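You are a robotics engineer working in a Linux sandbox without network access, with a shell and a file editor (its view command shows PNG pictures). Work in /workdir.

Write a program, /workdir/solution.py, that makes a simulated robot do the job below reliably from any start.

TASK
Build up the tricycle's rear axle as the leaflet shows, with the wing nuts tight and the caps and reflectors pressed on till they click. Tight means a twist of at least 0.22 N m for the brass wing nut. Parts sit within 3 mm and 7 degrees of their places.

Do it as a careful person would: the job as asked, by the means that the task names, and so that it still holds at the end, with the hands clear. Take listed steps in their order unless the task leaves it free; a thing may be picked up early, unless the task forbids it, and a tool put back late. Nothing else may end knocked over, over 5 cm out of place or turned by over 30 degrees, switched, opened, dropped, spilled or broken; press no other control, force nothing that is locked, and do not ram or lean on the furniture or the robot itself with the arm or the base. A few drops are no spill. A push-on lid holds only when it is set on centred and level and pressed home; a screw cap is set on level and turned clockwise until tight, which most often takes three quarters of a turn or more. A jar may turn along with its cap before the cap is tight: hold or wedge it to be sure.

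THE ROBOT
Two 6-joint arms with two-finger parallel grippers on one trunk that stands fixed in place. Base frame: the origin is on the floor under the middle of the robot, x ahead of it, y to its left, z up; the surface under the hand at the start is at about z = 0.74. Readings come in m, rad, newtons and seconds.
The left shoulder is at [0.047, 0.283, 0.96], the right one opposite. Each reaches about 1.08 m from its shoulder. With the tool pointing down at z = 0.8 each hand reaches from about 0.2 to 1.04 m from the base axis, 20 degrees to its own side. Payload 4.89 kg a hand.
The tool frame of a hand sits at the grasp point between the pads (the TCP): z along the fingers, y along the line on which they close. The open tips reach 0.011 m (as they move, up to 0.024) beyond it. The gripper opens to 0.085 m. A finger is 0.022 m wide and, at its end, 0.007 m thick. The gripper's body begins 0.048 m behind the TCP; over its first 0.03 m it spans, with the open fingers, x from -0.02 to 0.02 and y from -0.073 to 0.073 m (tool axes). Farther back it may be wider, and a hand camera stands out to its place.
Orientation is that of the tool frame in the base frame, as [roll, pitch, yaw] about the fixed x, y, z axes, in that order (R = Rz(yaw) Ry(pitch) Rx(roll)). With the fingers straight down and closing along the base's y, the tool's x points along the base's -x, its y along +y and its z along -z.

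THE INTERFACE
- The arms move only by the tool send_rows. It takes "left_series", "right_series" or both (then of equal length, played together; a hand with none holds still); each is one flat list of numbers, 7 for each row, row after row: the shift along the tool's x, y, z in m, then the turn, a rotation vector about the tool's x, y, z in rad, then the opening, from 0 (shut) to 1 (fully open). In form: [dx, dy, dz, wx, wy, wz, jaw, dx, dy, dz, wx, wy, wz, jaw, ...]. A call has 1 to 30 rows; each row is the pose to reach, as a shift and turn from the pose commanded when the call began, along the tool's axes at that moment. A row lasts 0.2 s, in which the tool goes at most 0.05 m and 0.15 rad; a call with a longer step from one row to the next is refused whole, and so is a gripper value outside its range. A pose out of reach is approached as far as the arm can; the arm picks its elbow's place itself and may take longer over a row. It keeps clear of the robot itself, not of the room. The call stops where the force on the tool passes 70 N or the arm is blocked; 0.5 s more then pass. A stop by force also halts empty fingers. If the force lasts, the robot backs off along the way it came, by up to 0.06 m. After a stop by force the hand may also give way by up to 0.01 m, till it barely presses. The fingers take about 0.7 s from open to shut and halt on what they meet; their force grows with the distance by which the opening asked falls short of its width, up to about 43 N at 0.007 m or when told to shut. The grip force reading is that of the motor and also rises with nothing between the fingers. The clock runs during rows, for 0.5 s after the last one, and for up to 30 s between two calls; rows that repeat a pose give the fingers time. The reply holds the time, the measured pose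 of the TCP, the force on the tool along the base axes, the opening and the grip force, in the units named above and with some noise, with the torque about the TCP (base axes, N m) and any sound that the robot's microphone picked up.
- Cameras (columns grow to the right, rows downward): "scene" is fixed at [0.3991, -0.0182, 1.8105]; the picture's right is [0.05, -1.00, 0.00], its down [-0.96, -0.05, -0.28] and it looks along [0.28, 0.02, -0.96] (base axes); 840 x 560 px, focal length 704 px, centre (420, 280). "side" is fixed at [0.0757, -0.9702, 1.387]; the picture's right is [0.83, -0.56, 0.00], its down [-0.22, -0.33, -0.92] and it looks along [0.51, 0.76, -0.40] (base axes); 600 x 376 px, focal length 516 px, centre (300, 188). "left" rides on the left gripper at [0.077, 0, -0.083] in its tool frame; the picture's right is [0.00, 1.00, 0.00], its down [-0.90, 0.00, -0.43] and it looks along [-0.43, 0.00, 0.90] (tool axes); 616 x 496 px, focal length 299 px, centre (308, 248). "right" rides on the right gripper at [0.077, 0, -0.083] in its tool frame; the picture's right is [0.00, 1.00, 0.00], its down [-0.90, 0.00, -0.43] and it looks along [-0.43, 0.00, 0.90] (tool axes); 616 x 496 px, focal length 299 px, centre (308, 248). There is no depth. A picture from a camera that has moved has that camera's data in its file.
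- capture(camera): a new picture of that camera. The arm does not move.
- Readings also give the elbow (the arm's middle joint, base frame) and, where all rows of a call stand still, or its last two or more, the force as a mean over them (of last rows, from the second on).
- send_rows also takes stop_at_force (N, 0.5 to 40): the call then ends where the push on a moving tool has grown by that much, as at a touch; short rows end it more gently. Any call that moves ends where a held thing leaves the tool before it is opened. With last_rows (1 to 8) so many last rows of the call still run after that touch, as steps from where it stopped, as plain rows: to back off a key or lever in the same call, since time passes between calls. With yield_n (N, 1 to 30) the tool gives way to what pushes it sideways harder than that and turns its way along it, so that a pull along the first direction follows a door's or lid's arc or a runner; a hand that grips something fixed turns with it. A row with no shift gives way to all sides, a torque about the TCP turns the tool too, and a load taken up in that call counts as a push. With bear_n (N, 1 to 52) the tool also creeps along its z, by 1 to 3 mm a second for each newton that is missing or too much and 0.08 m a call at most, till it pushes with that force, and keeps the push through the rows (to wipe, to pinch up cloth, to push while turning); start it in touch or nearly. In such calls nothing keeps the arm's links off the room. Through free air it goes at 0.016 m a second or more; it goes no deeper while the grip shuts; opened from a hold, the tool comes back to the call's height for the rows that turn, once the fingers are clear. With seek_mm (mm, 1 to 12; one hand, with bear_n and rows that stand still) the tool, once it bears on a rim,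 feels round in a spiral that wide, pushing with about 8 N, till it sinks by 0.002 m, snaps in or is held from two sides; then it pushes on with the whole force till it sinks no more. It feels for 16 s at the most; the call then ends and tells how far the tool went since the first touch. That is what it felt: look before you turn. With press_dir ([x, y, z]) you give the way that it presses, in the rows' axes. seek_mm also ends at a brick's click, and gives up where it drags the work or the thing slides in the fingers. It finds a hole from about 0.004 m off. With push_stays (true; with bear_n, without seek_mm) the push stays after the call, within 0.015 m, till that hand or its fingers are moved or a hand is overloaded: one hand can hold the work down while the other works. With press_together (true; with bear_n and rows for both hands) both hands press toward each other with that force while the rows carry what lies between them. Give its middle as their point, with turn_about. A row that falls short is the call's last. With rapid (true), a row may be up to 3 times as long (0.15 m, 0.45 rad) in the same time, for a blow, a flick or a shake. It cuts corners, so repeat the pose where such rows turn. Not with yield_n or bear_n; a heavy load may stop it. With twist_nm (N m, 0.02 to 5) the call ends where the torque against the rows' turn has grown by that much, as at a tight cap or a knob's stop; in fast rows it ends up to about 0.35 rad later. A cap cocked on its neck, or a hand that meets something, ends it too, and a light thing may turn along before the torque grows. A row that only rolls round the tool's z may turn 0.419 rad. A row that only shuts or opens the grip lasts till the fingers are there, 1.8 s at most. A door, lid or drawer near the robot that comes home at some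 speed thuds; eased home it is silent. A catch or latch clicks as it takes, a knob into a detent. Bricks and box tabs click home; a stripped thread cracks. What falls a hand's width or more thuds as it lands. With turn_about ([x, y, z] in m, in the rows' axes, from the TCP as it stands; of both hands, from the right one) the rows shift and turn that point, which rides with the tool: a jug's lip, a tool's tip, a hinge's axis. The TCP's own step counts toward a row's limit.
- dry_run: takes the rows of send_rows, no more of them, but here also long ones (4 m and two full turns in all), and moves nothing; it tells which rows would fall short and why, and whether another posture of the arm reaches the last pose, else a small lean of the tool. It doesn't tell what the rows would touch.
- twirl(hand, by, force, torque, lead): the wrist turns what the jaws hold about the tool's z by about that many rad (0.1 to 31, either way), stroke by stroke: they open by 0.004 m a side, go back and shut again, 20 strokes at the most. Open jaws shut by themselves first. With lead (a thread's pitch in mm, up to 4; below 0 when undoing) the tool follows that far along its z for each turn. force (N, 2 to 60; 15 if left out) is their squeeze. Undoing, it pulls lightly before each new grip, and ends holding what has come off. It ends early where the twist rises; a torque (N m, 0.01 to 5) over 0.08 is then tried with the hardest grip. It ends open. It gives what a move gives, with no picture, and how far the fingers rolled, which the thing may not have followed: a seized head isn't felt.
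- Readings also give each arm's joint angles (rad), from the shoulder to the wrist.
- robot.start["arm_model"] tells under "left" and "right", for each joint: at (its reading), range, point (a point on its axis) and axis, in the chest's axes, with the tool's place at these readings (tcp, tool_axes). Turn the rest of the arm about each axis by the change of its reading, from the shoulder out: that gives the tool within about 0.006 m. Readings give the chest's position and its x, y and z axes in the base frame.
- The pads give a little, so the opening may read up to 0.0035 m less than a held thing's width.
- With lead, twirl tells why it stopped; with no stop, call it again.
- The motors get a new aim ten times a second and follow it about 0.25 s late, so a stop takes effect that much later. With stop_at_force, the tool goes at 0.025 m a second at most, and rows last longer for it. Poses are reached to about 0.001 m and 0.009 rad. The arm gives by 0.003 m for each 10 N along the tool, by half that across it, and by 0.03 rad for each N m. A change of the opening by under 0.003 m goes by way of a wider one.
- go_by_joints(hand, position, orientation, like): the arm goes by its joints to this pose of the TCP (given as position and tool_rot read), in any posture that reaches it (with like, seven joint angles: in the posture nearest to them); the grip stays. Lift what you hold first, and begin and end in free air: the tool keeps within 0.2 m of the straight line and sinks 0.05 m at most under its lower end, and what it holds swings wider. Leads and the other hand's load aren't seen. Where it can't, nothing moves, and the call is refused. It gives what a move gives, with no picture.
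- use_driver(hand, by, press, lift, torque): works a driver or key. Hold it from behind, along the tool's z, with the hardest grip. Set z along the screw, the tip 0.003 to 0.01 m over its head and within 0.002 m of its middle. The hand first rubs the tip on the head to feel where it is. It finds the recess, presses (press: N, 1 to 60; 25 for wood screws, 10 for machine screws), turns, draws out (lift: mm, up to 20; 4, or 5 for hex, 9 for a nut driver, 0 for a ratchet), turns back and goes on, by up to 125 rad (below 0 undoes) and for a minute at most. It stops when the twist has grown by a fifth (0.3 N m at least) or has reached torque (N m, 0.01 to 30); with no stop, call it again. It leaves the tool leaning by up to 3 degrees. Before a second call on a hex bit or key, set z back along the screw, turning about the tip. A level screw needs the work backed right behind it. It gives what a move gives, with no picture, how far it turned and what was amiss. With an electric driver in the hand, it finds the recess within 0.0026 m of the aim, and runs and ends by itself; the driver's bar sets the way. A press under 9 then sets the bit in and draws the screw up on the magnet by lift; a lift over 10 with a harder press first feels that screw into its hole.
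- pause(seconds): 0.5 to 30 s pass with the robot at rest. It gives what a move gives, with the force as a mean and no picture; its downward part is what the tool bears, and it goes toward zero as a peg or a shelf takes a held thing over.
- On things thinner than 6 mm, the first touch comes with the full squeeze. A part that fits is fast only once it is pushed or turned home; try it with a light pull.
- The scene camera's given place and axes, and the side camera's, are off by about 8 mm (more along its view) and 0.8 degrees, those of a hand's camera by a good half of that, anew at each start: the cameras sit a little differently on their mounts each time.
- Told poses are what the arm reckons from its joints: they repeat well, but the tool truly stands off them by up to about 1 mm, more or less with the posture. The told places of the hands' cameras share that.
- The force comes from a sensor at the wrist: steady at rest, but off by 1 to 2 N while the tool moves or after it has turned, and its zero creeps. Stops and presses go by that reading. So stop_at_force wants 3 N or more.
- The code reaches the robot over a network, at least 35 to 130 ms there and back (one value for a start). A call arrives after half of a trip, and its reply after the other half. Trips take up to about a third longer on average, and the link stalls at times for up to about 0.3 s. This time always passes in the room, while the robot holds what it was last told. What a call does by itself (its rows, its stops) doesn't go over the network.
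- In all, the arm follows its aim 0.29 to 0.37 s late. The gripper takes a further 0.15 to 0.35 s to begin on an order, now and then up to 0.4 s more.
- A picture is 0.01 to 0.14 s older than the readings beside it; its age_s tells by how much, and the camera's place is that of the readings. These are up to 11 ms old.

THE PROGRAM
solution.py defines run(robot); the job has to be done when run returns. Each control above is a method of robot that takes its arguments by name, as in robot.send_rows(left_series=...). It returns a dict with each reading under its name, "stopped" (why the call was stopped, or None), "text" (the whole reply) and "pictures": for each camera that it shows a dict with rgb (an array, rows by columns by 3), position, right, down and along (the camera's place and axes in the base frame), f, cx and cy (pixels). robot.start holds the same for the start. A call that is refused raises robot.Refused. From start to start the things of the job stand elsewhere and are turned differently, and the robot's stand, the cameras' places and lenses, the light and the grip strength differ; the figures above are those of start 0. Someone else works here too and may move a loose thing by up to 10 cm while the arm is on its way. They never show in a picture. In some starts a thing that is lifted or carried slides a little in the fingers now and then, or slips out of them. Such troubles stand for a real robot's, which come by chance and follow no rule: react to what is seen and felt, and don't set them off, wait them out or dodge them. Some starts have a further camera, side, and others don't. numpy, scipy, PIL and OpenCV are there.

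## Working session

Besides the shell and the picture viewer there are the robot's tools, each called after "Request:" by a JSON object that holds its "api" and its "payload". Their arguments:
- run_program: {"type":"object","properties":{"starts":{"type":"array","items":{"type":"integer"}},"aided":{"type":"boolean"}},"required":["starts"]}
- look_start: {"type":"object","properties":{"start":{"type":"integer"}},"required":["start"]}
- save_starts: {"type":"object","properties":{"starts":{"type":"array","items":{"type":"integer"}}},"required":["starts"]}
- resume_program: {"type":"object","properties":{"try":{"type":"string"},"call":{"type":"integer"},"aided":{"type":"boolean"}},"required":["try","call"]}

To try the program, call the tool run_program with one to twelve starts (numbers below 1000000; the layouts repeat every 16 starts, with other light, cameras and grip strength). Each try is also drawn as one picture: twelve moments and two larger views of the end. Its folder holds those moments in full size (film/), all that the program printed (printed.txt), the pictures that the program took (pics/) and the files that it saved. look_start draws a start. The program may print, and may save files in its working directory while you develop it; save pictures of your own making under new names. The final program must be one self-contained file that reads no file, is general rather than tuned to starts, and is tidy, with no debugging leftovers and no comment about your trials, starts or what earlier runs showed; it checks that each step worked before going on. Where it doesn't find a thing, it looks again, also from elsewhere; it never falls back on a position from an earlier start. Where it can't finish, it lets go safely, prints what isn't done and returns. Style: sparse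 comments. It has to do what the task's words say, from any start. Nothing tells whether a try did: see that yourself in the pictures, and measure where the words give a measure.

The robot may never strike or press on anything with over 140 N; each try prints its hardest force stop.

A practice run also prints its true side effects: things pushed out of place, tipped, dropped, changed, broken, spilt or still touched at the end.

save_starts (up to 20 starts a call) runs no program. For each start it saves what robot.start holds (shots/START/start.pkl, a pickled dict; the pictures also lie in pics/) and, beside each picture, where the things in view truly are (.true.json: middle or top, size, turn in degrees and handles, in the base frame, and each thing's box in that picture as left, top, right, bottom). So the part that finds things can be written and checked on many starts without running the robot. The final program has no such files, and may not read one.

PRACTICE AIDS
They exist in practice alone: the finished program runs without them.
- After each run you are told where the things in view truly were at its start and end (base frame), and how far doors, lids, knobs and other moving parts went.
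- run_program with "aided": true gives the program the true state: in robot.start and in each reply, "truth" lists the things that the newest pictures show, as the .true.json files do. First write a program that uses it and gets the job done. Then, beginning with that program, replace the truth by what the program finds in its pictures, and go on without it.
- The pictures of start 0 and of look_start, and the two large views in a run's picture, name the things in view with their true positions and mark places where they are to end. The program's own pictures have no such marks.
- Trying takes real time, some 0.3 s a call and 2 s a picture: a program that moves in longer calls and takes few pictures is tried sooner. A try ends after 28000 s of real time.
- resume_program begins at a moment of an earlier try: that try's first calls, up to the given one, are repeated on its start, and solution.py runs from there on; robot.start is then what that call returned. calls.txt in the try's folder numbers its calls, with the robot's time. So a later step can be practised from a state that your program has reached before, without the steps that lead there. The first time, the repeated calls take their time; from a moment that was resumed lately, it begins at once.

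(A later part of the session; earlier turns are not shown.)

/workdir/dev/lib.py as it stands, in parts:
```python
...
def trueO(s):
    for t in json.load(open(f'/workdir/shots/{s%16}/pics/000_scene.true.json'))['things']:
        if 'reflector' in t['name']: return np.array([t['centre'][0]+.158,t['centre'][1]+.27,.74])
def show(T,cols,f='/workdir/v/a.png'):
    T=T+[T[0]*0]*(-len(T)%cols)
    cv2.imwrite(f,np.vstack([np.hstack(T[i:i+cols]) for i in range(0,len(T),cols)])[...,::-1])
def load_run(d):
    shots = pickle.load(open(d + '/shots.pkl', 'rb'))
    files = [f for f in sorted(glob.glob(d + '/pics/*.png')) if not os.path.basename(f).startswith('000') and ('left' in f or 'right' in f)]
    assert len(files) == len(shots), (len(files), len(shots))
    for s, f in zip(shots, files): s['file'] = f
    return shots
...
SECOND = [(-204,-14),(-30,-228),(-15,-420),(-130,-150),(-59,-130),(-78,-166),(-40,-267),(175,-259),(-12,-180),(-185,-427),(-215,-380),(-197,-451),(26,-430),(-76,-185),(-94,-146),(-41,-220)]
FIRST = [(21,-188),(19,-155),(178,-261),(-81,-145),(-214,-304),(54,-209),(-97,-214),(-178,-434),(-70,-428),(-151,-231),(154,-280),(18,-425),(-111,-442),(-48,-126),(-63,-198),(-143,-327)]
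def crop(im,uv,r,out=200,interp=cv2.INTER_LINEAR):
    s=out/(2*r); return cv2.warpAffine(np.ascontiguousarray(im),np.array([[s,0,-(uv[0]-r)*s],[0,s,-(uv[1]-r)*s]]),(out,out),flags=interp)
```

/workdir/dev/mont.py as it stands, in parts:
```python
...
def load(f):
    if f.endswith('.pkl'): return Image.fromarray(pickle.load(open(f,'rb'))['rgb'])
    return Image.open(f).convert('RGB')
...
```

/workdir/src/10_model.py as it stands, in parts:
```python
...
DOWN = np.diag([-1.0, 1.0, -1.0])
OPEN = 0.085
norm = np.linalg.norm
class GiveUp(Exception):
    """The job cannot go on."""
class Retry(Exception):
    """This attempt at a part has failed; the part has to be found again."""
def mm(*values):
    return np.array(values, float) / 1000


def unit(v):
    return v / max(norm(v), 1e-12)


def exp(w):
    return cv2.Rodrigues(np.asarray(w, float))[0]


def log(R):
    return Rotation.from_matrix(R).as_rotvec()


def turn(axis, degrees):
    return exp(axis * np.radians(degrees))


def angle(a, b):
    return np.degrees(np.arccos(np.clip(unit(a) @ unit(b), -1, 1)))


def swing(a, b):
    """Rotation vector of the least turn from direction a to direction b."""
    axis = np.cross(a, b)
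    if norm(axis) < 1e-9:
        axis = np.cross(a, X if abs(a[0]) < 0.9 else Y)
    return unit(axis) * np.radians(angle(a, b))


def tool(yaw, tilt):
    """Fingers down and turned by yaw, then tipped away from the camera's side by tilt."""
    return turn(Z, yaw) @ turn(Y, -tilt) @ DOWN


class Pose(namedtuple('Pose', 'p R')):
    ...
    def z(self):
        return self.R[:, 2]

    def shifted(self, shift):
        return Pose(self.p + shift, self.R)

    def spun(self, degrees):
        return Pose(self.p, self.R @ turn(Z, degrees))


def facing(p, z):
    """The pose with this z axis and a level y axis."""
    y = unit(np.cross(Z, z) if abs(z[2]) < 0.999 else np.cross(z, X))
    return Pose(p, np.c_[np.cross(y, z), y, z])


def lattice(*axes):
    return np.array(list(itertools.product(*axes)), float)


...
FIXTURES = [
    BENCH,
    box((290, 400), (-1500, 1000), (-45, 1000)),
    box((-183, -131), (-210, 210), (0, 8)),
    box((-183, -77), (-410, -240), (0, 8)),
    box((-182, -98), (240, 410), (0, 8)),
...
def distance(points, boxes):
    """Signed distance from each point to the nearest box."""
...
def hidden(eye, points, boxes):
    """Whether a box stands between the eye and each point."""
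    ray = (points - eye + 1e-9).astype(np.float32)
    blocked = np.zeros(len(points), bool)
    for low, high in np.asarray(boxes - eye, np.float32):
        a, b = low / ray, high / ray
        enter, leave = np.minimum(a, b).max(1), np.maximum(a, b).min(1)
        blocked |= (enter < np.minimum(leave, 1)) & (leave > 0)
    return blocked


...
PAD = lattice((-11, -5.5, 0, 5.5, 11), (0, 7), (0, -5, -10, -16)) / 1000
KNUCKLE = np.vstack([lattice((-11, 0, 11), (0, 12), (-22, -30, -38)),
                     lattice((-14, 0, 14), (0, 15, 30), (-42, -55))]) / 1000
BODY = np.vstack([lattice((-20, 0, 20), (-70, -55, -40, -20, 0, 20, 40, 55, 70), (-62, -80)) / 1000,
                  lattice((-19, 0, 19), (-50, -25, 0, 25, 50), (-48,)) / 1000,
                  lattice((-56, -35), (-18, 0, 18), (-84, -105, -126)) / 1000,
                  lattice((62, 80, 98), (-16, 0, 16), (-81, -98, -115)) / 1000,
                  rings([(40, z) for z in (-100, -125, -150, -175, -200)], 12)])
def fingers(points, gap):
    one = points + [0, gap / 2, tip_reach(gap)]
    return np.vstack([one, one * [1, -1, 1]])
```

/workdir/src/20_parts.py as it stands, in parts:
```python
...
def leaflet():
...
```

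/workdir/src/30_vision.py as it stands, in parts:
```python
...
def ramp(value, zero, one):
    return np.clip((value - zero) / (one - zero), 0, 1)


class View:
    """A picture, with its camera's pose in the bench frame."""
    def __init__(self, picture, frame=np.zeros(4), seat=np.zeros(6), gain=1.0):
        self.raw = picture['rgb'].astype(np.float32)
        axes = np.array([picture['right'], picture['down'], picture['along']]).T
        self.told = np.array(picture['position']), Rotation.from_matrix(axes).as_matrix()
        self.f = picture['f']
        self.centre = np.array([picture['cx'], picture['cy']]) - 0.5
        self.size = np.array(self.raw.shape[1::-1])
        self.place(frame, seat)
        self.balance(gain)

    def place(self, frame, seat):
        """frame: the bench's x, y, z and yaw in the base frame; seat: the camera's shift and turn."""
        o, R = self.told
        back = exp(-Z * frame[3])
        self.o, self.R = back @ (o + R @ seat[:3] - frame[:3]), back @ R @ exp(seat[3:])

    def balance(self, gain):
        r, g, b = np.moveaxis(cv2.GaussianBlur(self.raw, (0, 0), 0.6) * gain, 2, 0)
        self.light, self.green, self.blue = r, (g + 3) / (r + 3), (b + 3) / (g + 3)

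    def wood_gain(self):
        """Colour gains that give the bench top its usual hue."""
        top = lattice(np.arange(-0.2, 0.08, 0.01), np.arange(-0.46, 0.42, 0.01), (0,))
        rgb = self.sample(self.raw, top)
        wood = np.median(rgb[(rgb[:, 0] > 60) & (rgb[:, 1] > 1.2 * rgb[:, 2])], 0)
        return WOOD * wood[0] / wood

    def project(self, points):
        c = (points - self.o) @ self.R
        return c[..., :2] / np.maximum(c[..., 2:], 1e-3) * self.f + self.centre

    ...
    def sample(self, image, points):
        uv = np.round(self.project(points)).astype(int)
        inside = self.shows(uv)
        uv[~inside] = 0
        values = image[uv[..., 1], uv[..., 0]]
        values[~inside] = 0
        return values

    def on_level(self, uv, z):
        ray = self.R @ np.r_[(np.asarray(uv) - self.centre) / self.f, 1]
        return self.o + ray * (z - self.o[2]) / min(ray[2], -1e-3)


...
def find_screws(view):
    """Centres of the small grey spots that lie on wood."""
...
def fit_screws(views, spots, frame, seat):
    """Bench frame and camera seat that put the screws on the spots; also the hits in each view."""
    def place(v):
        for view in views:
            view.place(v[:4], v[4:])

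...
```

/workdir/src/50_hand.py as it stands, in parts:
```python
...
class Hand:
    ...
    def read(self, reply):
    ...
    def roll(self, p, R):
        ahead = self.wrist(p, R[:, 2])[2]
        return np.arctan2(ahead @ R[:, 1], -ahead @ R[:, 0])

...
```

```bash
cd /workdir && python - <<'EOF'
s=open('src/30_vision.py').read()
s=s.replace('''        self.place(frame, seat)
        self.balance(gain)
''','''        self.clear = np.ones(self.raw.shape[:2], np.float32)
        self.place(frame, seat)
        self.balance(gain)
''')
s=s.replace('''    def on_level(self, uv, z):
        ray = self.R @ np.r_[(np.asarray(uv) - self.centre) / self.f, 1]
        return self.o + ray * (z - self.o[2]) / min(ray[2], -1e-3)
''','''    def rays(self, uv):
        return ((uv - self.centre) / self.f) @ self.R[:, :2].T + self.R[:, 2]

    def on_level(self, uv, z):
        ray = self.rays(uv)
        return self.o + ray * (z - self.o[2]) / min(ray[2], -1e-3)

    def cover(self, points):
        outline = cv2.convexHull(np.clip(self.project(points), -5000, 5000).round().astype(np.int32))
        cv2.fillConvexPoly(self.clear, outline, 0)
''')
open('src/30_vision.py','w').write(s)
EOF
cat > src/40_fit.py <<'EOF'


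def colour_map(view, colour):
    """How much each pixel has this colour, and how far that can be told."""
    light, green, blue = view.light, view.green, view.blue
    if colour == 'brass':
        seen = ramp(green - blue, 0.17, 0.31) * ramp(green, 0.45, 0.55)
        glare = ramp(light, 170, 210) * ramp(green, 0.86, 0.92)
        return seen, np.maximum(seen, view.clear * (1 - glare))
    if colour == 'orange':
        seen = ramp(green, 0.64, 0.54) * ramp(blue, 0.58, 0.42)
        return seen, np.maximum(seen, view.clear)
    if colour == 'cream':
        seen = ramp(green, 0.8, 0.9) * ramp(light, 35, 55) * ramp(blue, 0.6, 0.68)
    elif colour == 'steel':
        seen = ramp(green * blue, 0.55, 0.72) * ramp(green, 0.65, 0.78)
    else:
        seen = ramp(green * blue, 0.55, 0.72) * ramp(green, 0.65, 0.78) * ramp(light, 110, 70)
    if colour == 'wheel':
        seen = np.maximum(seen, ramp(blue - green, 0.05, 0.2))
    return seen * view.clear, view.clear


def outside(uv, corners):
    """Distance in pixels from the convex hull of the corners, below zero within it."""
    hull = corners[cv2.convexHull(corners.astype(np.float32), returnPoints=False)[:, 0]]
    normals = (np.roll(hull, -1, 0) - hull)[:, ::-1] * [1, -1]
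    normals /= norm(normals, axis=1, keepdims=True) + 1e-12
    return (normals @ uv.T - (normals * hull).sum(1, keepdims=True)).max(0)


class Patch:
    """The pixels of a view round the spot where a part is thought to be."""

    def __init__(self, view, shape, middle, boxes):
        self.view, self.shape = view, shape
        depth = max((middle - view.o) @ view.R[:, 2], 0.05)
        self.scale = view.f / depth
        radius = (shape.radius + 0.013) * self.scale
        self.step = int(radius / 30) + 1
        steps = np.arange(-radius, radius, self.step)
        grid = lattice(steps, steps)
        self.uv = np.round(grid[norm(grid, axis=1) < radius] + view.project(middle))
        points = view.o + view.rays(self.uv) * depth
        self.seen, sure = [view.sample(cv2.GaussianBlur(image, (0, 0), 0.35 * self.step), points)
                           for image in colour_map(view, shape.colour)]
        standing = [b for b in boxes if b[1, 2] > middle[2] - 0.004]
        self.weight = sure * ~hidden(view.o, points, np.reshape(standing, (-1, 2, 3)))

    def outline(self, pose):
        d = np.min([outside(self.uv, self.view.project(pose(piece))) for piece in self.shape.pieces], 0)
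        if self.shape.bore:
            d = np.maximum(d, -np.max([outside(self.uv, self.view.project(pose(rim))) for rim in self.shape.bore], 0))
        return d

    def misfit(self, pose, blur):
        model = 0.5 - 0.5 * np.tanh(self.outline(pose) / (blur * (0.6 + 0.4 * self.step)))
        return self.weight * (model - self.seen) * (self.step / self.scale / self.shape.radius)

    def overlap(self, pose):
        d = self.outline(pose)
        model, near = self.weight * (d < 0), self.weight * (d < 0.005 * self.scale)
        return np.array([2 * model @ self.seen, model.sum() + near @ self.seen, 0.3 * (d < 0).sum()]) / len(d)


def agreement(patches, pose):
    """From 0 to 1: how well the part in this pose covers its colour in the pictures."""
    shared, both, least = sum(patch.overlap(pose) for patch in patches)
    return shared / max(both, least, 1e-9)


def refine(patches, pose, shifts=np.eye(3), turns=np.eye(3), blurs=(2.5, 1), stiffness=0.05):
    """The best pose that these shifts and turns lead to, and its remaining misfit."""
    shape = patches[0].shape
    middle, shifts, turns = pose(shape.middle), np.reshape(shifts, (-1, 3)), np.reshape(turns, (-1, 3))

    def moved(v):
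        R = exp(v[len(shifts):] @ turns)
        return Pose(middle + shape.radius * v[:len(shifts)] @ shifts + R @ (pose.p - middle), R @ pose.R)

    def misfit(v, blur):
        return np.concatenate([patch.misfit(moved(v), blur) for patch in patches] + [stiffness * v])

    v = np.zeros(len(shifts) + len(turns))
    for blur in blurs:
        best = least_squares(misfit, v, args=(blur,), x_scale=0.2, xtol=1e-2, ftol=1e-3, max_nfev=15)
        v = best.x
    return moved(v), best.cost


def centre_of(patches, guess):
    """Where the rays through the colour's centre in each patch meet."""
    A, b = np.diag([0.001, 0.001, 0.1]), np.zeros(3)
    for patch in patches:
        mass = patch.seen ** 2 * patch.weight
        if mass.sum() > 3:
            ray = unit(patch.view.rays(mass @ patch.uv / mass.sum()))
            across = np.eye(3) - np.outer(ray, ray)
            A, b = A + across, b + across @ (patch.view.o - guess)
    return guess + np.linalg.solve(A, b)


def find_pose(views, shape, middle, boxes):
    """Pose of a part that lies somehow near this spot, and its agreement with the views."""
    for _ in range(2):
        middle = centre_of([Patch(view, shape, middle, boxes) for view in views], middle)
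    patches = [Patch(view, shape, middle, boxes) for view in views]
    trials = []
    for tilt in (0, 45, 90, 120, 180):
        turns = [turn(Z, yaw) @ turn(X, tilt) for yaw in range(0, 360, 20)]
        poses = [Pose(middle - R @ shape.middle, R) for R in turns]
        costs = np.array([sum(norm(patch.misfit(pose, 3)) ** 2 for patch in patches) for pose in poses])
        dips = [k for k in costs.argsort() if costs[k] <= min(costs[k - 1], costs[k - len(costs) + 1])]
        trials += [refine(patches, poses[k]) for k in dips[:2 if tilt % 180 else 1]]
    pose, cost = min(trials, key=lambda trial: trial[1])
    up = Z * np.sign(pose.z[2])
    if angle(pose.z, up) < 20:
        R = exp(swing(pose.z, up)) @ pose.R
        level, level_cost = refine(patches, Pose(pose(shape.middle) - R @ shape.middle, R), turns=Z, blurs=(1,))
        pose = level if level_cost < 1.3 * cost else pose
    return pose, agreement(patches, pose)


def likely_spots(views, shape, boxes):
    """Places on the bench and the fixtures where the views show the part's colour, best first."""
    xs, ys = np.arange(-0.224, 0.29, 0.004), np.arange(-0.66, 0.43, 0.004)
    bench, maps, found = lattice(xs, ys, (0,)), [colour_map(view, shape.colour) for view in views], []
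    grown = np.array(boxes) + [mm(-3, -3, -3), mm(3, 3, 1)]
    for level in (0.012, 0.128):
        points = bench + level * Z
        rests = distance(points - 0.014 * Z, FIXTURES) < 0
        total, weight = np.zeros((2, len(points)))
        for view, (seen, sure) in zip(views, maps):
            share = view.sample(sure, points[rests]) * ~hidden(view.o, points[rests], grown)
            share /= norm(points[rests] - view.o, axis=1) ** 2
            total[rests] += share * view.sample(cv2.blur(seen ** 2, (3, 3)), points[rests])
            weight[rests] += share
        total, weight = [cv2.GaussianBlur(a.reshape(len(xs), -1), (0, 0), shape.radius / 0.016) for a in (total, weight)]
        score = total / (weight + 3)
        peaks = ((score == ndimage.maximum_filter(score, 11)) & (score > 0.12)).ravel()
        found += zip(score.ravel()[peaks], points[peaks])
    return sorted(found, key=lambda f: -f[0])
EOF
cat > dev/n3.py <<'EOF'
exec(open('/workdir/dev/lib.py').read())
boxes=FIXTURES+[b for p in leaflet() if p.pose for b in p.shape.boxes(p.pose)]
T=[]
for d in sorted(glob.glob('runs/010_*')+glob.glob('runs/012_*')):
    st=int(d.split('start')[1]); S=load_run(d); last={s['hand']:s for s in S}
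    R=[s for s in S if s['hand']=='right']
    V=[view_of(dict(s,gain=R[-1]['gain']),R[-1]['frame'],R[-1]['seat']) for s in R if s['who'][0]=='calibrate' or s['tag']=='survey']
    t=time.time(); sp=likely_spots(V,NUT,boxes)
    print(st,f'{time.time()-t:.1f}s',FIRST[st%16],SECOND[st%16],*[f'{a:.2f}{(p*1e3).round().astype(int)}' for a,p in sp[:5]])
    tr=[t for t in json.load(open(f'/workdir/shots/{st%16}/pics/000_scene.true.json'))['things'] if 'nut' in t['name']]
    for i in (0,1):
        V=[view_of(s) for s in S if s['tag']==f'nut{i}']; g=mm(*(FIRST,SECOND)[i][st%16],12)
        g=min([p for _,p in sp if norm(p-g)<.06] or [g],key=lambda p:norm(p-g))
        t=time.time(); P,a=find_pose(V,NUT,g,boxes)
        print(f'    {time.time()-t:.1f}s agr {a:.2f} mid',P(NUT.middle)*1e3,f'low {P(NUT.points)[:,2].min()*1e3:.1f} tilt {angle(P.z,Z):.0f} yaw {np.degrees(np.arctan2(P.R[1,0],P.R[0,0]))%180:.0f}',*([(np.array(tr[0]['centre'])-trueO(st))*1e3,tr[0]['tilt'],round(tr[0]['yaw']%180)] if i==0 and tr else []))
        T+=[overlay(v,NUT,P,128) for v in V]
show(T,12)
EOF
cat >> dev/lib.py <<'EOF'
_view_of=view_of
def view_of(s,frame=None,seat=None):
    v=_view_of(s,frame,seat); P=Pose(s['p'],s['R'])
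    if frame is not None:
        P=~Pose(frame[:3],exp(Z*frame[3]))@Pose(s['frame'][:3],exp(Z*s['frame'][3]))@P
    for pts in (PAD,np.vstack([PAD[PAD[:,2]<-0.012],KNUCKLE])):
        for f in np.split(P(fingers(pts,s['gap'])),2): v.cover(f)
    return v
def overlay(v,shape,P,out=200,mask=False,grow=1.4):
    c=P(shape.middle); uv=v.project(c); r=grow*shape.radius*v.f/norm(c-v.o)
    im=v.raw
    if mask:
        a,b=colour_map(v,shape.colour); im=np.dstack([a,a,1-b])*255
    t=crop(im.astype(np.uint8),uv,r,out)
    for piece in shape.pieces:
        h=cv2.convexHull((((v.project(P(piece))-uv+r)*out/(2*r))*16).astype(np.int32)); cv2.polylines(t,[h],True,(0,255,255) if not mask else (255,0,0),1,cv2.LINE_AA,4)
    return t
EOF
python dev/n3.py
```

```text
16 2.6s (21, -188) (-204, -14) 0.76[-208  -24   12] 0.73[  12 -188   12]
    1.4s agr 0.88 mid [  20.88 -187.45   10.67] low -0.5 tilt 0 yaw 148 [  21. -188.   11.] 0 147
    1.9s agr 0.89 mid [-203.97  -13.46   10.75] low -0.4 tilt 0 yaw 51
19 2.6s (-81, -145) (-130, -150) 0.64[ -36 -152   12] 0.51[ -84 -152   12]
    1.5s agr 0.87 mid [ -81.7  -144.49   11.33] low 0.1 tilt 0 yaw 74 [ -81. -145.   11.] 0 74
    2.2s agr 0.70 mid [ -75.94 -144.36    5.52] low -5.8 tilt 80 yaw 106
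18 2.7s (178, -261) (-15, -420) 0.60[ 164 -264   12] 0.59[  -4 -420   12]
    1.1s agr 0.87 mid [ 191.78 -261.07   -4.76] low -16.0 tilt 0 yaw 30 [ 178. -261.   11.] 0 31
    1.9s agr 0.88 mid [   0.59 -426.69   10.83] low -0.4 tilt 0 yaw 59
20 2.7s (-214, -304) (-59, -130) 0.76[-208 -304   12] 0.61[ -60 -140   12] 0.12[-72 276  12]
    2.2s agr 0.92 mid [-214.05 -302.99    6.96] low -0.5 tilt 120 yaw 104 [-214. -304.    7.] 120 103
    1.8s agr 0.90 mid [ -57.9  -127.95   10.58] low -0.6 tilt 0 yaw 87
22 2.6s (-97, -214) (-40, -267) 0.74[ -96 -220   12] 0.69[ -36 -268   12]
    2.0s agr 0.92 mid [ -96.7  -213.26    5.98] low -1.6 tilt 120 yaw 176 [ -97. -214.    7.] 120 175
    2.5s agr 0.92 mid [ -31.68 -265.85   10.78] low -0.4 tilt 0 yaw 20
23 2.8s (-178, -434) (175, -259) 0.69[ 164 -256   12] 0.65[-176 -428   12] 0.14[ 76 -52  12]
    1.8s agr 0.90 mid [-177.42 -434.35   10.68] low -0.5 tilt 0 yaw 45 [-178. -434.   11.] 0 46
    1.4s agr 0.87 mid [ 175.21 -259.43   11.51] low 0.3 tilt 0 yaw 133
24 2.8s (-70, -428) (-12, -180) 0.69[ -76 -420   12] 0.66[ -24 -184   12]
    1.9s agr 0.90 mid [ -69.75 -426.75    6.95] low -1.9 tilt 90 yaw 28 [ -70. -428.    8.] 90 27
    1.6s agr 0.41 mid [ -20.83 -185.3    34.73] low 15.5 tilt 146 yaw 178
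25 2.6s (-151, -231) (-185, -427) 0.76[-152 -224   12] 0.68[-184 -424   12] 0.14[-72 216  12]
    1.7s agr 0.89 mid [-151.08 -230.77    9.33] low -0.9 tilt 81 yaw 178 [-151. -231.   10.] 83 177
    2.0s agr 0.89 mid [-179.64 -428.51   10.78] low -0.4 tilt 0 yaw 1
26 2.7s (154, -280) (-215, -380) 0.74[-212 -380   12] 0.56[ 140 -280   12]
    1.2s agr 0.88 mid [ 153.95 -280.31   10.68] low -0.5 tilt 0 yaw 179 [ 154. -280.   11.] 0 179
    1.9s agr 0.90 mid [-213.57 -376.26    7.01] low -0.3 tilt 116 yaw 76
27 2.7s (18, -425) (-197, -451) 0.73[-192 -452   12] 0.47[  12 -420   12]
    1.8s agr 0.84 mid [  18.11 -424.41   10.71] low -0.5 tilt 0 yaw 119 [  18. -425.   11.] 0 120
    1.9s agr 0.87 mid [-194.   -456.89   10.79] low -0.4 tilt 0 yaw 39
28 2.7s (-111, -442) (26, -430) 0.68[-116 -436   12] 0.45[  32 -448   12]
    1.9s agr 0.90 mid [-111.18 -441.64    6.45] low -1.1 tilt 121 yaw 4 [-111. -442.    7.] 120 3
    1.6s agr 0.90 mid [  39.83 -451.77   10.93] low -0.3 tilt 0 yaw 11
29 2.6s (-48, -126) (-76, -185) 0.69[  -4 -156   12] 0.58[ -52 -132   12] 0.19[108 160 128] 0.19[80 12 12] 0.18[ 240 -584   12]
    1.5s agr 0.85 mid [ -48.52 -125.35   10.88] low -0.3 tilt 0 yaw 80 [ -48. -126.   11.] 0 81
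    2.2s agr 0.89 mid [ -48.39 -124.77   10.75] low -0.5 tilt 0 yaw 82
30 2.7s (-63, -198) (-94, -146) 0.70[ -72 -196   12] 0.61[-100 -148   12] 0.16[ 72 -48  12] 0.15[-88 356  12]
    1.5s agr 0.90 mid [ -62.85 -196.7    10.28] low -0.9 tilt 0 yaw 173 [ -63. -198.   11.] 0 173
    1.8s agr 0.93 mid [ -97.7  -143.38   10.57] low -0.6 tilt 0 yaw 79
31 2.8s (-143, -327) (-41, -220) 0.57[ -48 -220   12] 0.55[-140 -324   12]
    1.9s agr 0.87 mid [-142.07 -326.43   19.41] low 8.2 tilt 0 yaw 86 [-143. -327.   20.] 0 85
    2.1s agr 0.85 mid [ -40.77 -215.52   10.79] low -0.4 tilt 0 yaw 31
```

View /workdir/v/a.png

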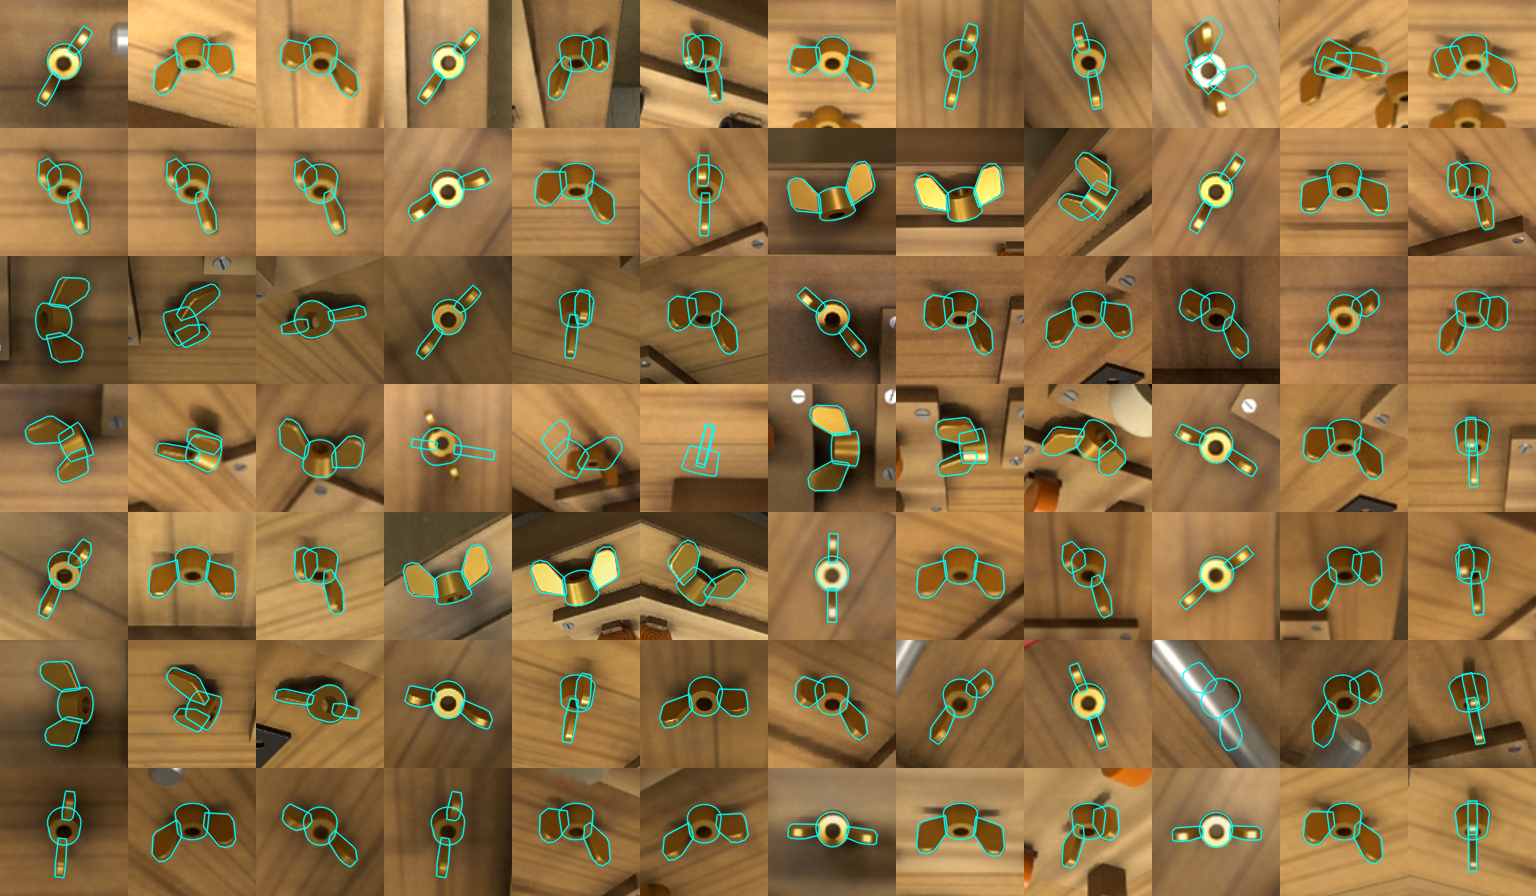

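```bash
cd /workdir && tail -12 runs/009_start0/printed.txt | cut -c1-260; grep -E "^(pre|enter|turn)" runs/008_start0/printed.txt | cut -c1-200
```

```text
stroke     t=147.5 pos [ 0.6 -0.1 -4.3] f [-8.7 -2.6  0.7] gap 0.0211 0.2 []
     -116.11520584291323 [ 0.45 -1.08  0.05]
stroke     t=156.7 pos [ 0.1  0.  -4.9] f [-7.9 -2.8 -0.3] gap 0.0218 0.7 []
     -115.8860227248609 [ 0.43 -1.02  0.03]
stroke     t=164.3 pos [ 0.9  0.1 -5.7] f [-2.5 -1.5  0.1] gap 0.0218 0.0 ['stopped in row 7 (right hand): the torque grew by the amount asked; the commanded pose is now the measured one']
     4.904097808020425 [ 0.27 -0.43  0.03]
2.61226662749713 [ 0.21 -0.49 -0.01] [-2.9 -1.   0.6] []
-0.2058438879476828 [ 0.24 -0.47  0.  ] [-2.7 -1.3  0.5] []
-3.4144075406802954 [ 0.22 -0.57  0.01] [-3.5 -1.2  0.1] []
-6.279196516334403 [ 0.24 -0.58 -0.01] [-3.2 -1.5  0.2] []
-8.97209815344928 [ 0.19 -0.61  0.25] [-3.1 -1.   0.4] []
-11.836887129103385 [ 0.22 -0.6   0.37] [-2.9 -1.2  0.1] []
enter      t=26.5 pos [ -0.3      0.0002 -12.0997] f [0.3 0.8 0.2] gap 0.056 42.7 ['stopped in row 11 (left hand): TOUCH']
pre        t=53.7 pos [0.1    0.1556 3.6145] f [ 3.3  1.  -0.5] gap 0.0173 42.5 []
enter      t=56.2 pos [ 0.2    -0.2444  0.4145] f [-0.1  0.1  1.2] gap 0.0166 42.7 ['stopped in row 8 (right hand): TOUCH']
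turn       t=59.2 pos [ 0.2    -1.4444 -0.3855] f [-6.5 -7.2  4.4] gap 0.0166 43.0 []
```

```bash
cd /workdir && cat > src/50_hand.py <<'EOF'


# ---------------------------------------------------------------- one arm

CAMERA = mm(77, 0, -83)
UPPER_ARM, FOREARM, WRIST_ASIDE, WRIST_AHEAD, HAND_LENGTH = 0.425, 0.392, 0.134, 0.1, 0.242
ROLL_LIMIT = np.radians(168)
GIVE = mm(0.15, 0.15, 0.3)


class Hand:
    """pose is the tool's pose as read, aim the pose that it was last told to take."""

    def __init__(self, robot, name, side, frame, obstacles):
        self.robot, self.name, self.side, self.obstacles = robot, name, side, obstacles
        self.seat, self.gain = np.zeros(6), 1.0
        self.load, self.held_gap = None, 0.0
        self.heard = ''
        self.reply = robot.start
        self.set_frame(frame)
        self.opening = min(self.gap, OPEN)

    def set_frame(self, frame):
        start = self.robot.start
        self.frame, self.to_bench = frame, ~Pose(frame[:3], exp(Z * frame[3]))
        self.shoulder = self.to_bench(np.add(start['chest position'], start['arm_model'][self.name]['point'][0]))
        self.read(self.reply)
        self.aim, self.free_moves = self.pose, 1

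    def read(self, reply):
        def reading(key):
            return np.array(reply[f'{self.name}_{key}'])

        self.reply, self.stopped = reply, reply['stopped']
        self.pose = self.to_bench @ Pose(reading('position'), Rotation.from_euler('xyz', reading('tool_rot')).as_matrix())
        self.force = self.to_bench.R @ reading('contact_force')
        self.torque = self.to_bench.R @ reading('wrist_torque')
        self.gap = float(reading('finger_gap'))
        self.heard += ' '.join(line for line in reply['text'].split('\n') if line.startswith('heard'))

    def look(self):
        view = View(self.robot.capture(camera=self.name)['pictures'][self.name], self.frame, self.seat, self.gain)
        for points in (PAD, np.vstack([PAD[PAD[:, 2] < -0.012], KNUCKLE])):
            for finger in np.split(self.pose(fingers(points, self.gap)), 2):
                view.cover(finger)
        return view

    # -- what the arm can do

    def wrist(self, p, pointing):
        """The wrist's centre, the normal of the arm's plane and the axis of the middle wrist joint."""
        centre = p - HAND_LENGTH * pointing
        x, y, _ = centre - self.shoulder
        heading = np.arctan2(y, x) + self.side * np.arcsin(min(1, WRIST_ASIDE / np.hypot(x, y)))
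        inward = self.side * np.array([np.sin(heading), -np.cos(heading), 0])
        return centre, inward, -self.side * unit(cross(pointing, inward))

    def roll(self, pose):
        ahead = self.wrist(pose.p, pose.z)[2] @ pose.R
        return np.arctan2(ahead[1], -ahead[0])

    def spare_reach(self, pose):
        """How much farther the arm could stretch; below zero if it cannot take this pose."""
        centre, inward, ahead = self.wrist(pose.p, pose.z)
        stretch = norm(centre - WRIST_AHEAD * ahead - WRIST_ASIDE * inward - self.shoulder)
        if stretch < 0.25 or abs(inward @ pose.z) > 0.95 or ahead @ pose.R[:, 0] > -np.cos(ROLL_LIMIT):
            return -1.0
        return UPPER_ARM + FOREARM - 0.0008 - stretch

    def clearance(self, places, R, gap, boxes, load=None):
        """Least room round the hand, the wrist and the load, for each place of the TCP."""
        places = np.atleast_2d(places)
        centre, inward, ahead = self.wrist(places[0], R[:, 2])
        root = centre - WRIST_AHEAD * ahead - WRIST_ASIDE * inward
        links = np.vstack([centre + np.outer([0, -0.05, -0.11], ahead), root + np.outer([0.07, -0.01], inward),
                           root + np.outer([0.07, 0.14], unit(self.shoulder - root))])
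        groups = [(fingers(PAD, gap), 0), (fingers(KNUCKLE, gap), 0.002), (BODY, 0.005), ((links - places[0]) @ R, 0.06)]
        if load is not None:
            groups.append((load, 0))
        return np.min([distance(np.vstack(places[:, None] + points @ R.T), boxes).reshape(len(places), -1).min(1) - margin
                       for points, margin in groups], 0)

    def within_reach(self, pose):
        """The pose, drawn in toward the shoulder as far as need be."""
        inward = unit((self.shoulder - pose.p) * [1, 1, 0])
        steps = (pose.shifted(inward * d) for d in np.arange(0, 0.3, 0.003))
        return next((step for step in steps if self.spare_reach(step) > 0), pose)

    def leg(self, start, end):
        """Poses along a straight line, a row apart, with the wrist rolling the way it is free to."""
        lean = [swing(-Z, start.z), swing(-Z, end.z)]
        roll = [self.roll(start), self.roll(end)]

        def pose(t):
            p = start.p + t * (end.p - start.p)
            z = exp(lean[0] + t * (lean[1] - lean[0])) @ -Z
            x = exp(z * (roll[0] + t * (roll[1] - roll[0]))) @ -self.wrist(p, z)[2]
            return Pose(p, np.c_[x, cross(z, x), z])

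        ts = np.linspace(0, 1, 25)
        coarse = [pose(t) for t in ts]
        steps = [max(norm(b.p - a.p) / 0.045, norm(log(a.R.T @ b.R)) / 0.13, 1e-6) for a, b in zip(coarse, coarse[1:])]
        along = np.r_[0, np.cumsum(steps)]
        return [pose(t) for t in np.interp(np.linspace(0, along[-1], int(along[-1]) + 2)[1:], along, ts)]

    def route(self, goal, gap):
        """The lowest way up, across and down that keeps clear of everything."""
        boxes, ends = np.array(self.obstacles()), [self.aim, goal]

        def passable(start, end, need):
            leg = self.leg(start, end)
            if all(self.spare_reach(b) > -0.001
                   and self.clearance(np.linspace(b.p, a.p, 4)[:3], b.R, gap, boxes, self.load).min() > need
                   for a, b in zip([start] + leg, leg)):
                return leg + leg[-1:]

        def raised(pose, height, back):
            shift = unit((self.shoulder - pose.p) * [1, 1, 0]) * back + Z * max(0, height - pose.p[2])
            return self.within_reach(pose.shifted(shift)) if shift.any() else pose

        needs = [min(0.015, self.clearance(*pose, gap, boxes, self.load)[0] - 0.002) for pose in ends]
        for back, height in itertools.product((0, 0.05, 0.12, 0.2), (0, 0.1, 0.13, 0.16, 0.19, 0.22, 0.25, 0.3, 0.36)):
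            a, b = [raised(pose, height, back) for pose in ends]
            poses = []
            for start, end, need in ((ends[0], a, needs[0]), (a, b, 0.015), (b, ends[1], needs[1])):
                leg = [] if start is end else passable(start, end, need)
                if leg is None:
                    break
                poses += leg
            else:
                return poses
        raise Retry(f'the {self.name} hand has no clear way')

    # -- moving

    def play(self, poses, openings=None, **options):
        rows = list(zip(poses, openings or [self.opening] * len(poses)))
        while rows:
            batch, rows, start = rows[:30], rows[30:], self.aim
            series = [np.r_[(~start)(pose.p), log(start.R.T @ pose.R), np.clip(opening / OPEN, 0, 1)]
                      for pose, opening in batch]
            self.read(self.robot.send_rows(**{f'{self.name}_series': np.ravel(series).tolist()}, **options))
            self.aim, self.opening = batch[-1]
            self.follow_aim(start, options)
            if self.load is not None and self.gap < self.held_gap - 0.0025:
                raise Retry(f'the part has slipped in the {self.name} hand')
            if self.stopped and not options:
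                raise Retry(f'the {self.name} hand was stopped: {self.stopped}')
            if self.stopped:
                break

    def follow_aim(self, start, options):
        """Keeps aim in step with the robot's own, which a stop or a press changes."""
        way, miss = self.aim.p - start.p, ~self.aim @ self.pose
        if 'bear_n' in options:
            pressed = np.array(options['press_dir'])
            depth = max(0, -self.force @ self.aim.R @ pressed) * GIVE[2]
            self.aim, self.free_moves = Pose(self.pose(pressed * depth), self.aim.R), 0
        elif self.stopped and 'stop_at_force' in options and norm(log(miss.R)) < 0.03:
            self.aim = Pose(start.p + unit(way) * (unit(way) @ (self.pose.p - start.p)), self.aim.R)
            self.free_moves = min(self.free_moves, 2)
        elif self.stopped or not options and way.any() and (norm(miss.p) > 0.003 or norm(log(miss.R)) > 0.03):
            self.aim, self.free_moves = self.pose, 1
        elif not options and way.any():
            self.free_moves = min(self.free_moves + 1, 6)
            self.aim = self.aim @ Pose(miss.p / self.free_moves, exp(log(miss.R) / max(self.free_moves, 3)))

    def travel(self, goal, opening=None):
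        opening = self.opening if opening is None else opening
        poses = self.route(self.within_reach(goal), opening or self.gap)
        self.play(poses, [opening] * len(poses))

    def line(self, goal, step):
        shift, spin = goal.p - self.aim.p, log(self.aim.R.T @ goal.R)
        n = int(max(norm(shift) / step, norm(spin) / 0.13)) + 1
        return [Pose(self.aim.p + shift * k / n, self.aim.R @ exp(spin * k / n)) for k in range(1, n + 1)]

    def move(self, goal, step=0.02):
        self.play(self.line(goal, step) + [goal])

    def shift(self, way, step=0.02):
        self.move(self.aim.shifted(way), step)

    def push(self, way, step, force):
        """Shifts the tool until it meets this force; tells whether it did."""
        self.play(self.line(self.aim.shifted(way), step), stop_at_force=force)
        return bool(self.stopped)

    def press(self, direction, force, poses=None, **options):
        """Bears on in this direction, then lets up; gives the pose reached."""
        self.play(poses or [self.aim] * 10, bear_n=force, press_dir=(direction @ self.aim.R).tolist(), **options)
        reached = self.pose
        self.play(self.line(Pose(reached.p - direction * force * 3e-5, self.aim.R), 0.005))
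        return reached

    def set_opening(self, opening):
        self.play([self.aim] * 2, [opening] * 2)

    def park(self):
        spot = Pose(mm(-260, self.side * 490, 280), tool(-self.side * 60, 10))
        if norm(self.pose.p - spot.p) > 0.02:
            self.travel(spot)

    # -- looking

    def viewpoints(self, target, nearest, boxes):
        """Poses from which the camera sees the target, with the way from the target to the camera."""
        found, sight = [], unit(np.array([-0.3, 0, 1]))
        around = target + lattice((-0.012, 0.012), (-0.012, 0.012), (0.004,))
        for yaw, tilt in itertools.product(range(-150, 181, 30), (-15, 0, 15, 30, 45, 60)):
            R = tool(yaw, tilt)
            for away in nearest + np.array([0, 0.05, 0.12, 0.2]):
                pose = Pose(target - R @ (CAMERA + sight * away), R)
                if self.spare_reach(pose) > 0.005 and self.clearance(*pose, OPEN, boxes)[0] > 0.025:
                    covered = hidden(pose(CAMERA), around, boxes).mean()
                    found.append((pose, pose(CAMERA) - target, 200 * away + 100 * covered + 0.2 * abs(tilt)))
                    break
        return found

    def calibrate(self):
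        s, views, spots = self.side, [], []
        stations = [((-110, 300), 0, 25, 0.27), ((-110, 260), 85, 15, 0.23), ((-130, 260), 0, -25, 0.22),
                    ((-60, 150), -45, 25, 0.25), ((-130, 220), -95, 15, 0.2),
                    ((-130, 290), 40, 0, 0.2), ((-130, 290), -50, -15, 0.2), ((-140, 240), 0, 35, 0.2)]
        for (x, y), yaw, tilt, away in stations:
            R = tool(s * yaw, tilt)
            pose = Pose(mm(x, s * y, 10) - R @ (CAMERA + np.array([-0.43, 0, 0.9]) * away), R)
            for _ in range(20):
                if self.spare_reach(pose) < 0.01:
                    pose = pose.shifted(-0.015 * X)
                elif self.clearance(*pose, OPEN, self.obstacles())[0] < 0.03:
                    pose = pose.shifted(0.015 * Z)
            self.travel(pose, OPEN)
            view = self.look()
            if not views:
                self.gain = view.wood_gain()
                view.balance(self.gain)
            views.append(view)
            spots.append(find_screws(view))
            if len(views) >= 5:
                frame, seat, hits = fit_screws(views, spots, self.frame, self.seat)
                if (hits >= 3).sum() >= 5:
                    self.seat = seat
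                    self.set_frame(frame)
                    return views
        raise GiveUp(f'the {self.name} camera does not find the screws of the fixtures')
EOF
python - <<'EOF'
s=open('/workdir/src/10_model.py').read()
s=s.replace("np.cross(","cross(")
s=s.replace('''def exp(w):''','''def cross(a, b):
    return np.array([a[1] * b[2] - a[2] * b[1], a[2] * b[0] - a[0] * b[2], a[0] * b[1] - a[1] * b[0]])


def exp(w):''')
s=s.replace('''    ray = (points - eye + 1e-9).astype(np.float32)
    blocked = np.zeros(len(points), bool)
    for low, high in np.asarray(boxes - eye, np.float32):
        a, b = low / ray, high / ray
        enter, leave = np.minimum(a, b).max(1), np.maximum(a, b).min(1)
        blocked |= (enter < np.minimum(leave, 1)) & (leave > 0)
    return blocked
''','''    rays, boxes = np.float32(points - eye + 1e-9), np.float32(np.reshape(boxes, (-1, 2, 3)) - eye)
    enter, leave = 0, 1
    for i in range(3):
        a, b = boxes[:, 0, i, None] / rays[:, i], boxes[:, 1, i, None] / rays[:, i]
        enter, leave = np.maximum(enter, np.minimum(a, b)), np.minimum(leave, np.maximum(a, b))
    return (enter < leave).any(0)
''')
open('/workdir/src/10_model.py','w').write(s)
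s=open('/workdir/src/40_fit.py').read()
s=s.replace("np.reshape(standing, (-1, 2, 3))","standing")
open('/workdir/src/40_fit.py','w').write(s)
EOF
cat > src/60_plan.py <<'EOF'


# ---------------------------------------------------------------- choosing a hand and a grip

SLACK = 0.009
STAND_OFF = 0.035
LIFT = 0.03
FIRST_TURN = 180

# grip is the tool's pose in the part's frame; start and end are poses of the part
Plan = namedtuple('Plan', 'cost hand grip width start end')


def grip_costs(hand, grip, poses, way, boxes):
    """Cost of each place of the grip with the part in each pose, free to move along the way."""
    costs, gap = np.full((len(poses), len(grip.places)), np.inf), grip.width + SLACK
    for k, pose in enumerate(poses):
        R, places = pose.R @ grip.R, pose(grip.places)
        tilt = angle(R[:, 2], -Z)
        if tilt > 91:
            continue
        path = places.mean(0) + np.array([way, 0.6 * way, -STAND_OFF * R[:, 2], -0.6 * STAND_OFF * R[:, 2]])
        if min(hand.spare_reach(Pose(p, R)) for p in path) < -0.008 or hand.clearance(path, R, gap, boxes).min() < 0:
            continue
        spare = np.array([hand.spare_reach(Pose(p, R)) for p in places])
        room = np.minimum(*[hand.clearance(places, R, g, boxes) for g in (gap, grip.width + 0.002)])
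        fine = (spare > 0.001) & (room > 0.0003)
        costs[k, fine] = (tilt / 50) ** 2 + 3 * np.exp(-room[fine] / 0.0015) + np.exp(-spare[fine] / 0.02)
    return costs


def plan_move(hands, shape, start, ends, way, boxes, grips=None, screwed=False):
    """The best way to take a part from start to one of the ends, which it reaches against the way."""
    boxes, best = np.array(boxes), None
    starts = [start.spun(a) for a in shape.spins]
    if shape.reversible:
        starts += [pose @ Pose(np.zeros(3), DOWN) for pose in starts]
    turned = np.arccos(np.clip([[(np.sum(a.R * b.R) - 1) / 2 for b in ends] for a in starts], -1, 1))
    turned = 0.3 * turned + 1.5 * (turned > 0.1)
    for hand, grip in sorted(itertools.product(hands, grips or shape.grips), key=lambda c: c[1].costs.min()):
        base = grip.costs + max(0, 0.3 - 3 * hand.side * (start.p[1] + ends[0].p[1]))
        if best and base.min() + turned.min() > best.cost:
            continue
        taking = grip_costs(hand, grip, starts, LIFT * Z, boxes)
        if np.isinf(taking).all():
            continue
        leaving = grip_costs(hand, grip, ends, way, boxes)
        if screwed:
            leaving = np.max([np.roll(leaving, k, 0) for k in range(FIRST_TURN * len(ends) // 360 + 1)], 0)
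        costs = base + taking[:, None] + leaving + turned[..., None]
        i, j, k = np.unravel_index(costs.argmin(), costs.shape)
        if costs[i, j, k] < (best.cost if best else np.inf):
            best = Plan(costs[i, j, k], hand, Pose(grip.places[k], grip.R), grip.width, starts[i], ends[j])
    return best


def plan_fit(hands, part, start, boxes):
    shape = part.shape
    if shape is NUT and angle(start.z, Z) > 1:
        return None
    ends = [part.home.spun(a) for a in (range(0, 360, 15) if shape is NUT else shape.spins)]
    grips = [g for g in shape.grips if g.width < 0.02 and g.R[2, 2] < -0.9] if shape is NUT else None
    return plan_move(hands, shape, start, ends, part.home.z * (part.run + 0.008), boxes, grips, shape is NUT)
EOF
cat >> dev/lib.py <<'EOF'
class Fake:
    def __init__(s,k): s.start=pickle.load(open(f'/workdir/shots/{k%16}/start.pkl','rb'))
def fake_hands(k,obst,O=None):
    r=Fake(k); return [Hand(r,n,s,np.r_[trueO(k) if O is None else O,0],obst) for n,s in (('left',1),('right',-1))]
def say(pl):
    if not pl: return 'NONE'
    a,b=pl.start@pl.grip,pl.end@pl.grip
    return f"{pl.cost:.1f} {pl.hand.name} w{pl.width*1e3:.0f} slant {np.degrees(np.arctan2(-pl.grip.R[2,0],-pl.grip.R[2,2])):.0f} off {(~pl.grip).p*1e3} z {a.z} {b.z if angle(a.z,b.z)>1 else ''} turn {np.degrees(norm(log(a.R.T@b.R))):.0f} spare {pl.hand.spare_reach(a)*1e3:.0f} {pl.hand.spare_reach(b)*1e3:.0f}"
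EOF
cat > dev/p2.py <<'EOF'
exec(open('/workdir/dev/lib.py').read())
for k in map(int,sys.argv[1:]):
    parts=leaflet(); H=fake_hands(k,None); print('layout',k)
    for p in parts:
        boxes=FIXTURES+[b for q in parts if q.pose and q is not p for b in q.shape.boxes(q.pose)]
        t=time.time(); pl=plan_fit(H,p,p.pose or facing(mm(-100,-120,0),Z),boxes); print(f'{p.name:16s}{time.time()-t:.1f}s',say(pl)); p.pose=p.home
EOF
python dev/p2.py 0 3
```

```text
layout 0
right spacer    2.1s 2.8 right w17 slant -90 off [-3.    0.   21.72] z [-0.  0. -1.]  turn 0 spare 209 92
left spacer     2.0s 2.8 left w17 slant -90 off [-3.    0.   21.72] z [ 0. -0. -1.]  turn 0 spare 253 124
left washer     0.1s 0.2 left w28 slant -75 off [-0.    0.   19.09] z [ 0.   -0.26 -0.97]  turn 0 spare 304 151
right washer    0.2s 0.2 right w28 slant -75 off [-0.    0.   19.09] z [-0.    0.26 -0.97]  turn 0 spare 271 127
right wheel     0.1s 0.0 right w22 slant -117 off [ 0.  0. 75.] z [-0. -0. -1.]  turn 0 spare 107 93
left wheel      0.0s 0.0 left w22 slant -180 off [ 0.  0. 75.] z [ 0.  0. -1.]  turn 0 spare 114 121
left washer     0.5s 0.6 left w28 slant -75 off [-0.    0.   19.09] z [ 0.   -0.26 -0.97]  turn 0 spare 317 161
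right washer    0.6s 0.6 right w28 slant -75 off [-0.    0.   19.09] z [-0.    0.26 -0.97]  turn 0 spare 288 140
right linch pin 1.7s 2.7 right w9 slant 15 off [-0.54  0.   32.53] z [ 0.    0.26 -0.97]  turn 0 spare 284 139
left linch pin  2.8s 3.5 left w9 slant 15 off [ 5.46  0.   32.53] z [-0.   -0.26 -0.97]  turn 0 spare 53 157
left cap        0.5s 0.6 left w26 slant -90 off [ 1.5   0.   19.24] z [ 0. -0. -1.]  turn 0 spare 310 147
right cap       0.5s 0.6 right w26 slant -90 off [ 1.5   0.   19.24] z [-0.  0. -1.]  turn 0 spare 279 122
left tread      0.4s 2.8 left w56 slant -0 off [ 0.    0.   18.38] z [ 0.  0. -1.]  turn 0 spare 324 80
left wing nut   0.0s NONE
right wing nut  0.0s NONE
right reflector 1.5s 1.3 right w25 slant -75 off [-2.52  0.   19.19] z [ 0.26  0.   -0.97]  turn 0 spare 411 184
left reflector  1.6s 1.3 right w25 slant -75 off [-2.52  0.   19.19] z [ 0.26  0.   -0.97]  turn 0 spare 382 126
layout 3
right spacer    2.1s 4.8 right w17 slant -90 off [-3.    0.   23.22] z [ 0.26  0.   -0.97]  turn 0 spare 121 20
left spacer     1.6s 2.9 left w17 slant -90 off [-3.    0.   21.72] z [ 0. -0. -1.]  turn 0 spare 203 57
left washer     0.1s 0.3 left w28 slant -75 off [-0.    0.   19.09] z [ 0.   -0.26 -0.97]  turn 0 spare 233 72
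right washer    1.1s 1.1 right w28 slant -90 off [ 0.    0.   19.09] z [ 0.26  0.   -0.97]  turn 0 spare 150 25
right wheel     0.1s 0.4 right w22 slant -117 off [ 0.  0. 75.] z [ 0.26 -0.   -0.97]  turn 0 spare 75 38
left wheel      0.0s 0.2 left w22 slant -180 off [ 0.  0. 75.] z [ 0.26  0.   -0.97]  turn 0 spare 99 136
left washer     0.5s 0.6 left w28 slant -75 off [-0.    0.   19.09] z [ 0.   -0.26 -0.97]  turn 0 spare 239 75
right washer    1.2s 1.2 right w28 slant -75 off [-0.    0.   19.09] z [-0.    0.26 -0.97]  turn 0 spare 153 12
right linch pin 1.6s 3.2 right w9 slant 15 off [-0.54  0.   35.53] z [ 0.07  0.25 -0.97]  turn 0 spare 194 30
left linch pin  2.4s 3.6 left w9 slant 15 off [-0.54  0.   32.53] z [-0.   -0.26 -0.97]  turn 0 spare 39 72
left cap        0.4s 0.6 left w26 slant -90 off [ 1.5   0.   19.24] z [ 0. -0. -1.]  turn 0 spare 235 69
right cap       0.8s 1.3 right w26 slant -75 off [ 1.45  0.   18.86] z [-0.    0.26 -0.97]  turn 0 spare 174 20
left tread      0.3s 3.0 left w56 slant -0 off [ 0.    0.   18.38] z [ 0.  0. -1.]  turn 0 spare 224 27
left wing nut   0.0s NONE
right wing nut  0.0s NONE
right reflector 1.1s 1.4 right w25 slant -75 off [-2.52  0.   19.19] z [ 0.26  0.   -0.97]  turn 0 spare 288 45
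left reflector  2.2s 2.3 left w25 slant -75 off [-2.52  0.   19.19] z [ 0.26  0.   -0.97]  turn 0 spare 101 174
```

```bash
cd /workdir && cat > dev/p3.py <<'EOF'
exec(open('/workdir/dev/lib.py').read())
parts=leaflet(); H=fake_hands(0,None)
for p in parts[:13]: p.pose=p.home
boxes=np.array(FIXTURES+[b for q in parts if q.pose for b in q.shape.boxes(q.pose)])
g=[g for g in NUT.grips if g.width<.02 and g.R[2,2]<-.99][0]
print(g.places*1e3,g.costs)
p=parts[14]
print(grip_costs(H[1],g,[p.home.spun(a) for a in range(0,360,15)],Z*.015,boxes).min(1))
print(grip_costs(H[1],g,[facing(mm(-100,-120,0),Z).spun(a) for a in range(0,360,15)],Z*.03,boxes).min(1))
EOF
python dev/p3.py
```

```text
[[-8.    0.   28.47]
 [-8.    0.   26.97]
 [-8.    0.   24.97]
 [-8.    0.   21.47]
 [-3.    0.   28.47]
 [-3.    0.   26.97]
 [-3.    0.   24.97]
 [-3.    0.   21.47]
 [ 0.    0.   28.47]
 [ 0.    0.   26.97]
 [ 0.    0.   24.97]
 [ 0.    0.   21.47]
 [ 3.    0.   28.47]
 [ 3.    0.   26.97]
 [ 3.    0.   24.97]
 [ 3.    0.   21.47]
 [ 8.    0.   28.47]
 [ 8.    0.   26.97]
 [ 8.    0.   24.97]
 [ 8.    0.   21.47]] [2.53 2.11 1.46 0.79 2.22 1.73 1.   0.17 2.13 1.64 0.91 0.08 2.22 1.73 1.   0.17 2.53 2.11 1.46 0.79]
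[0.19 0.19 0.21 0.19 0.21 0.19 0.2  0.2  0.21 0.2  0.21 0.19 0.19  inf  inf 0.19 0.21 0.19 0.2  0.2  0.21 0.2  0.21 0.19]
[inf inf inf inf inf inf inf inf inf inf inf inf inf inf inf inf inf inf inf inf inf inf inf inf]
```

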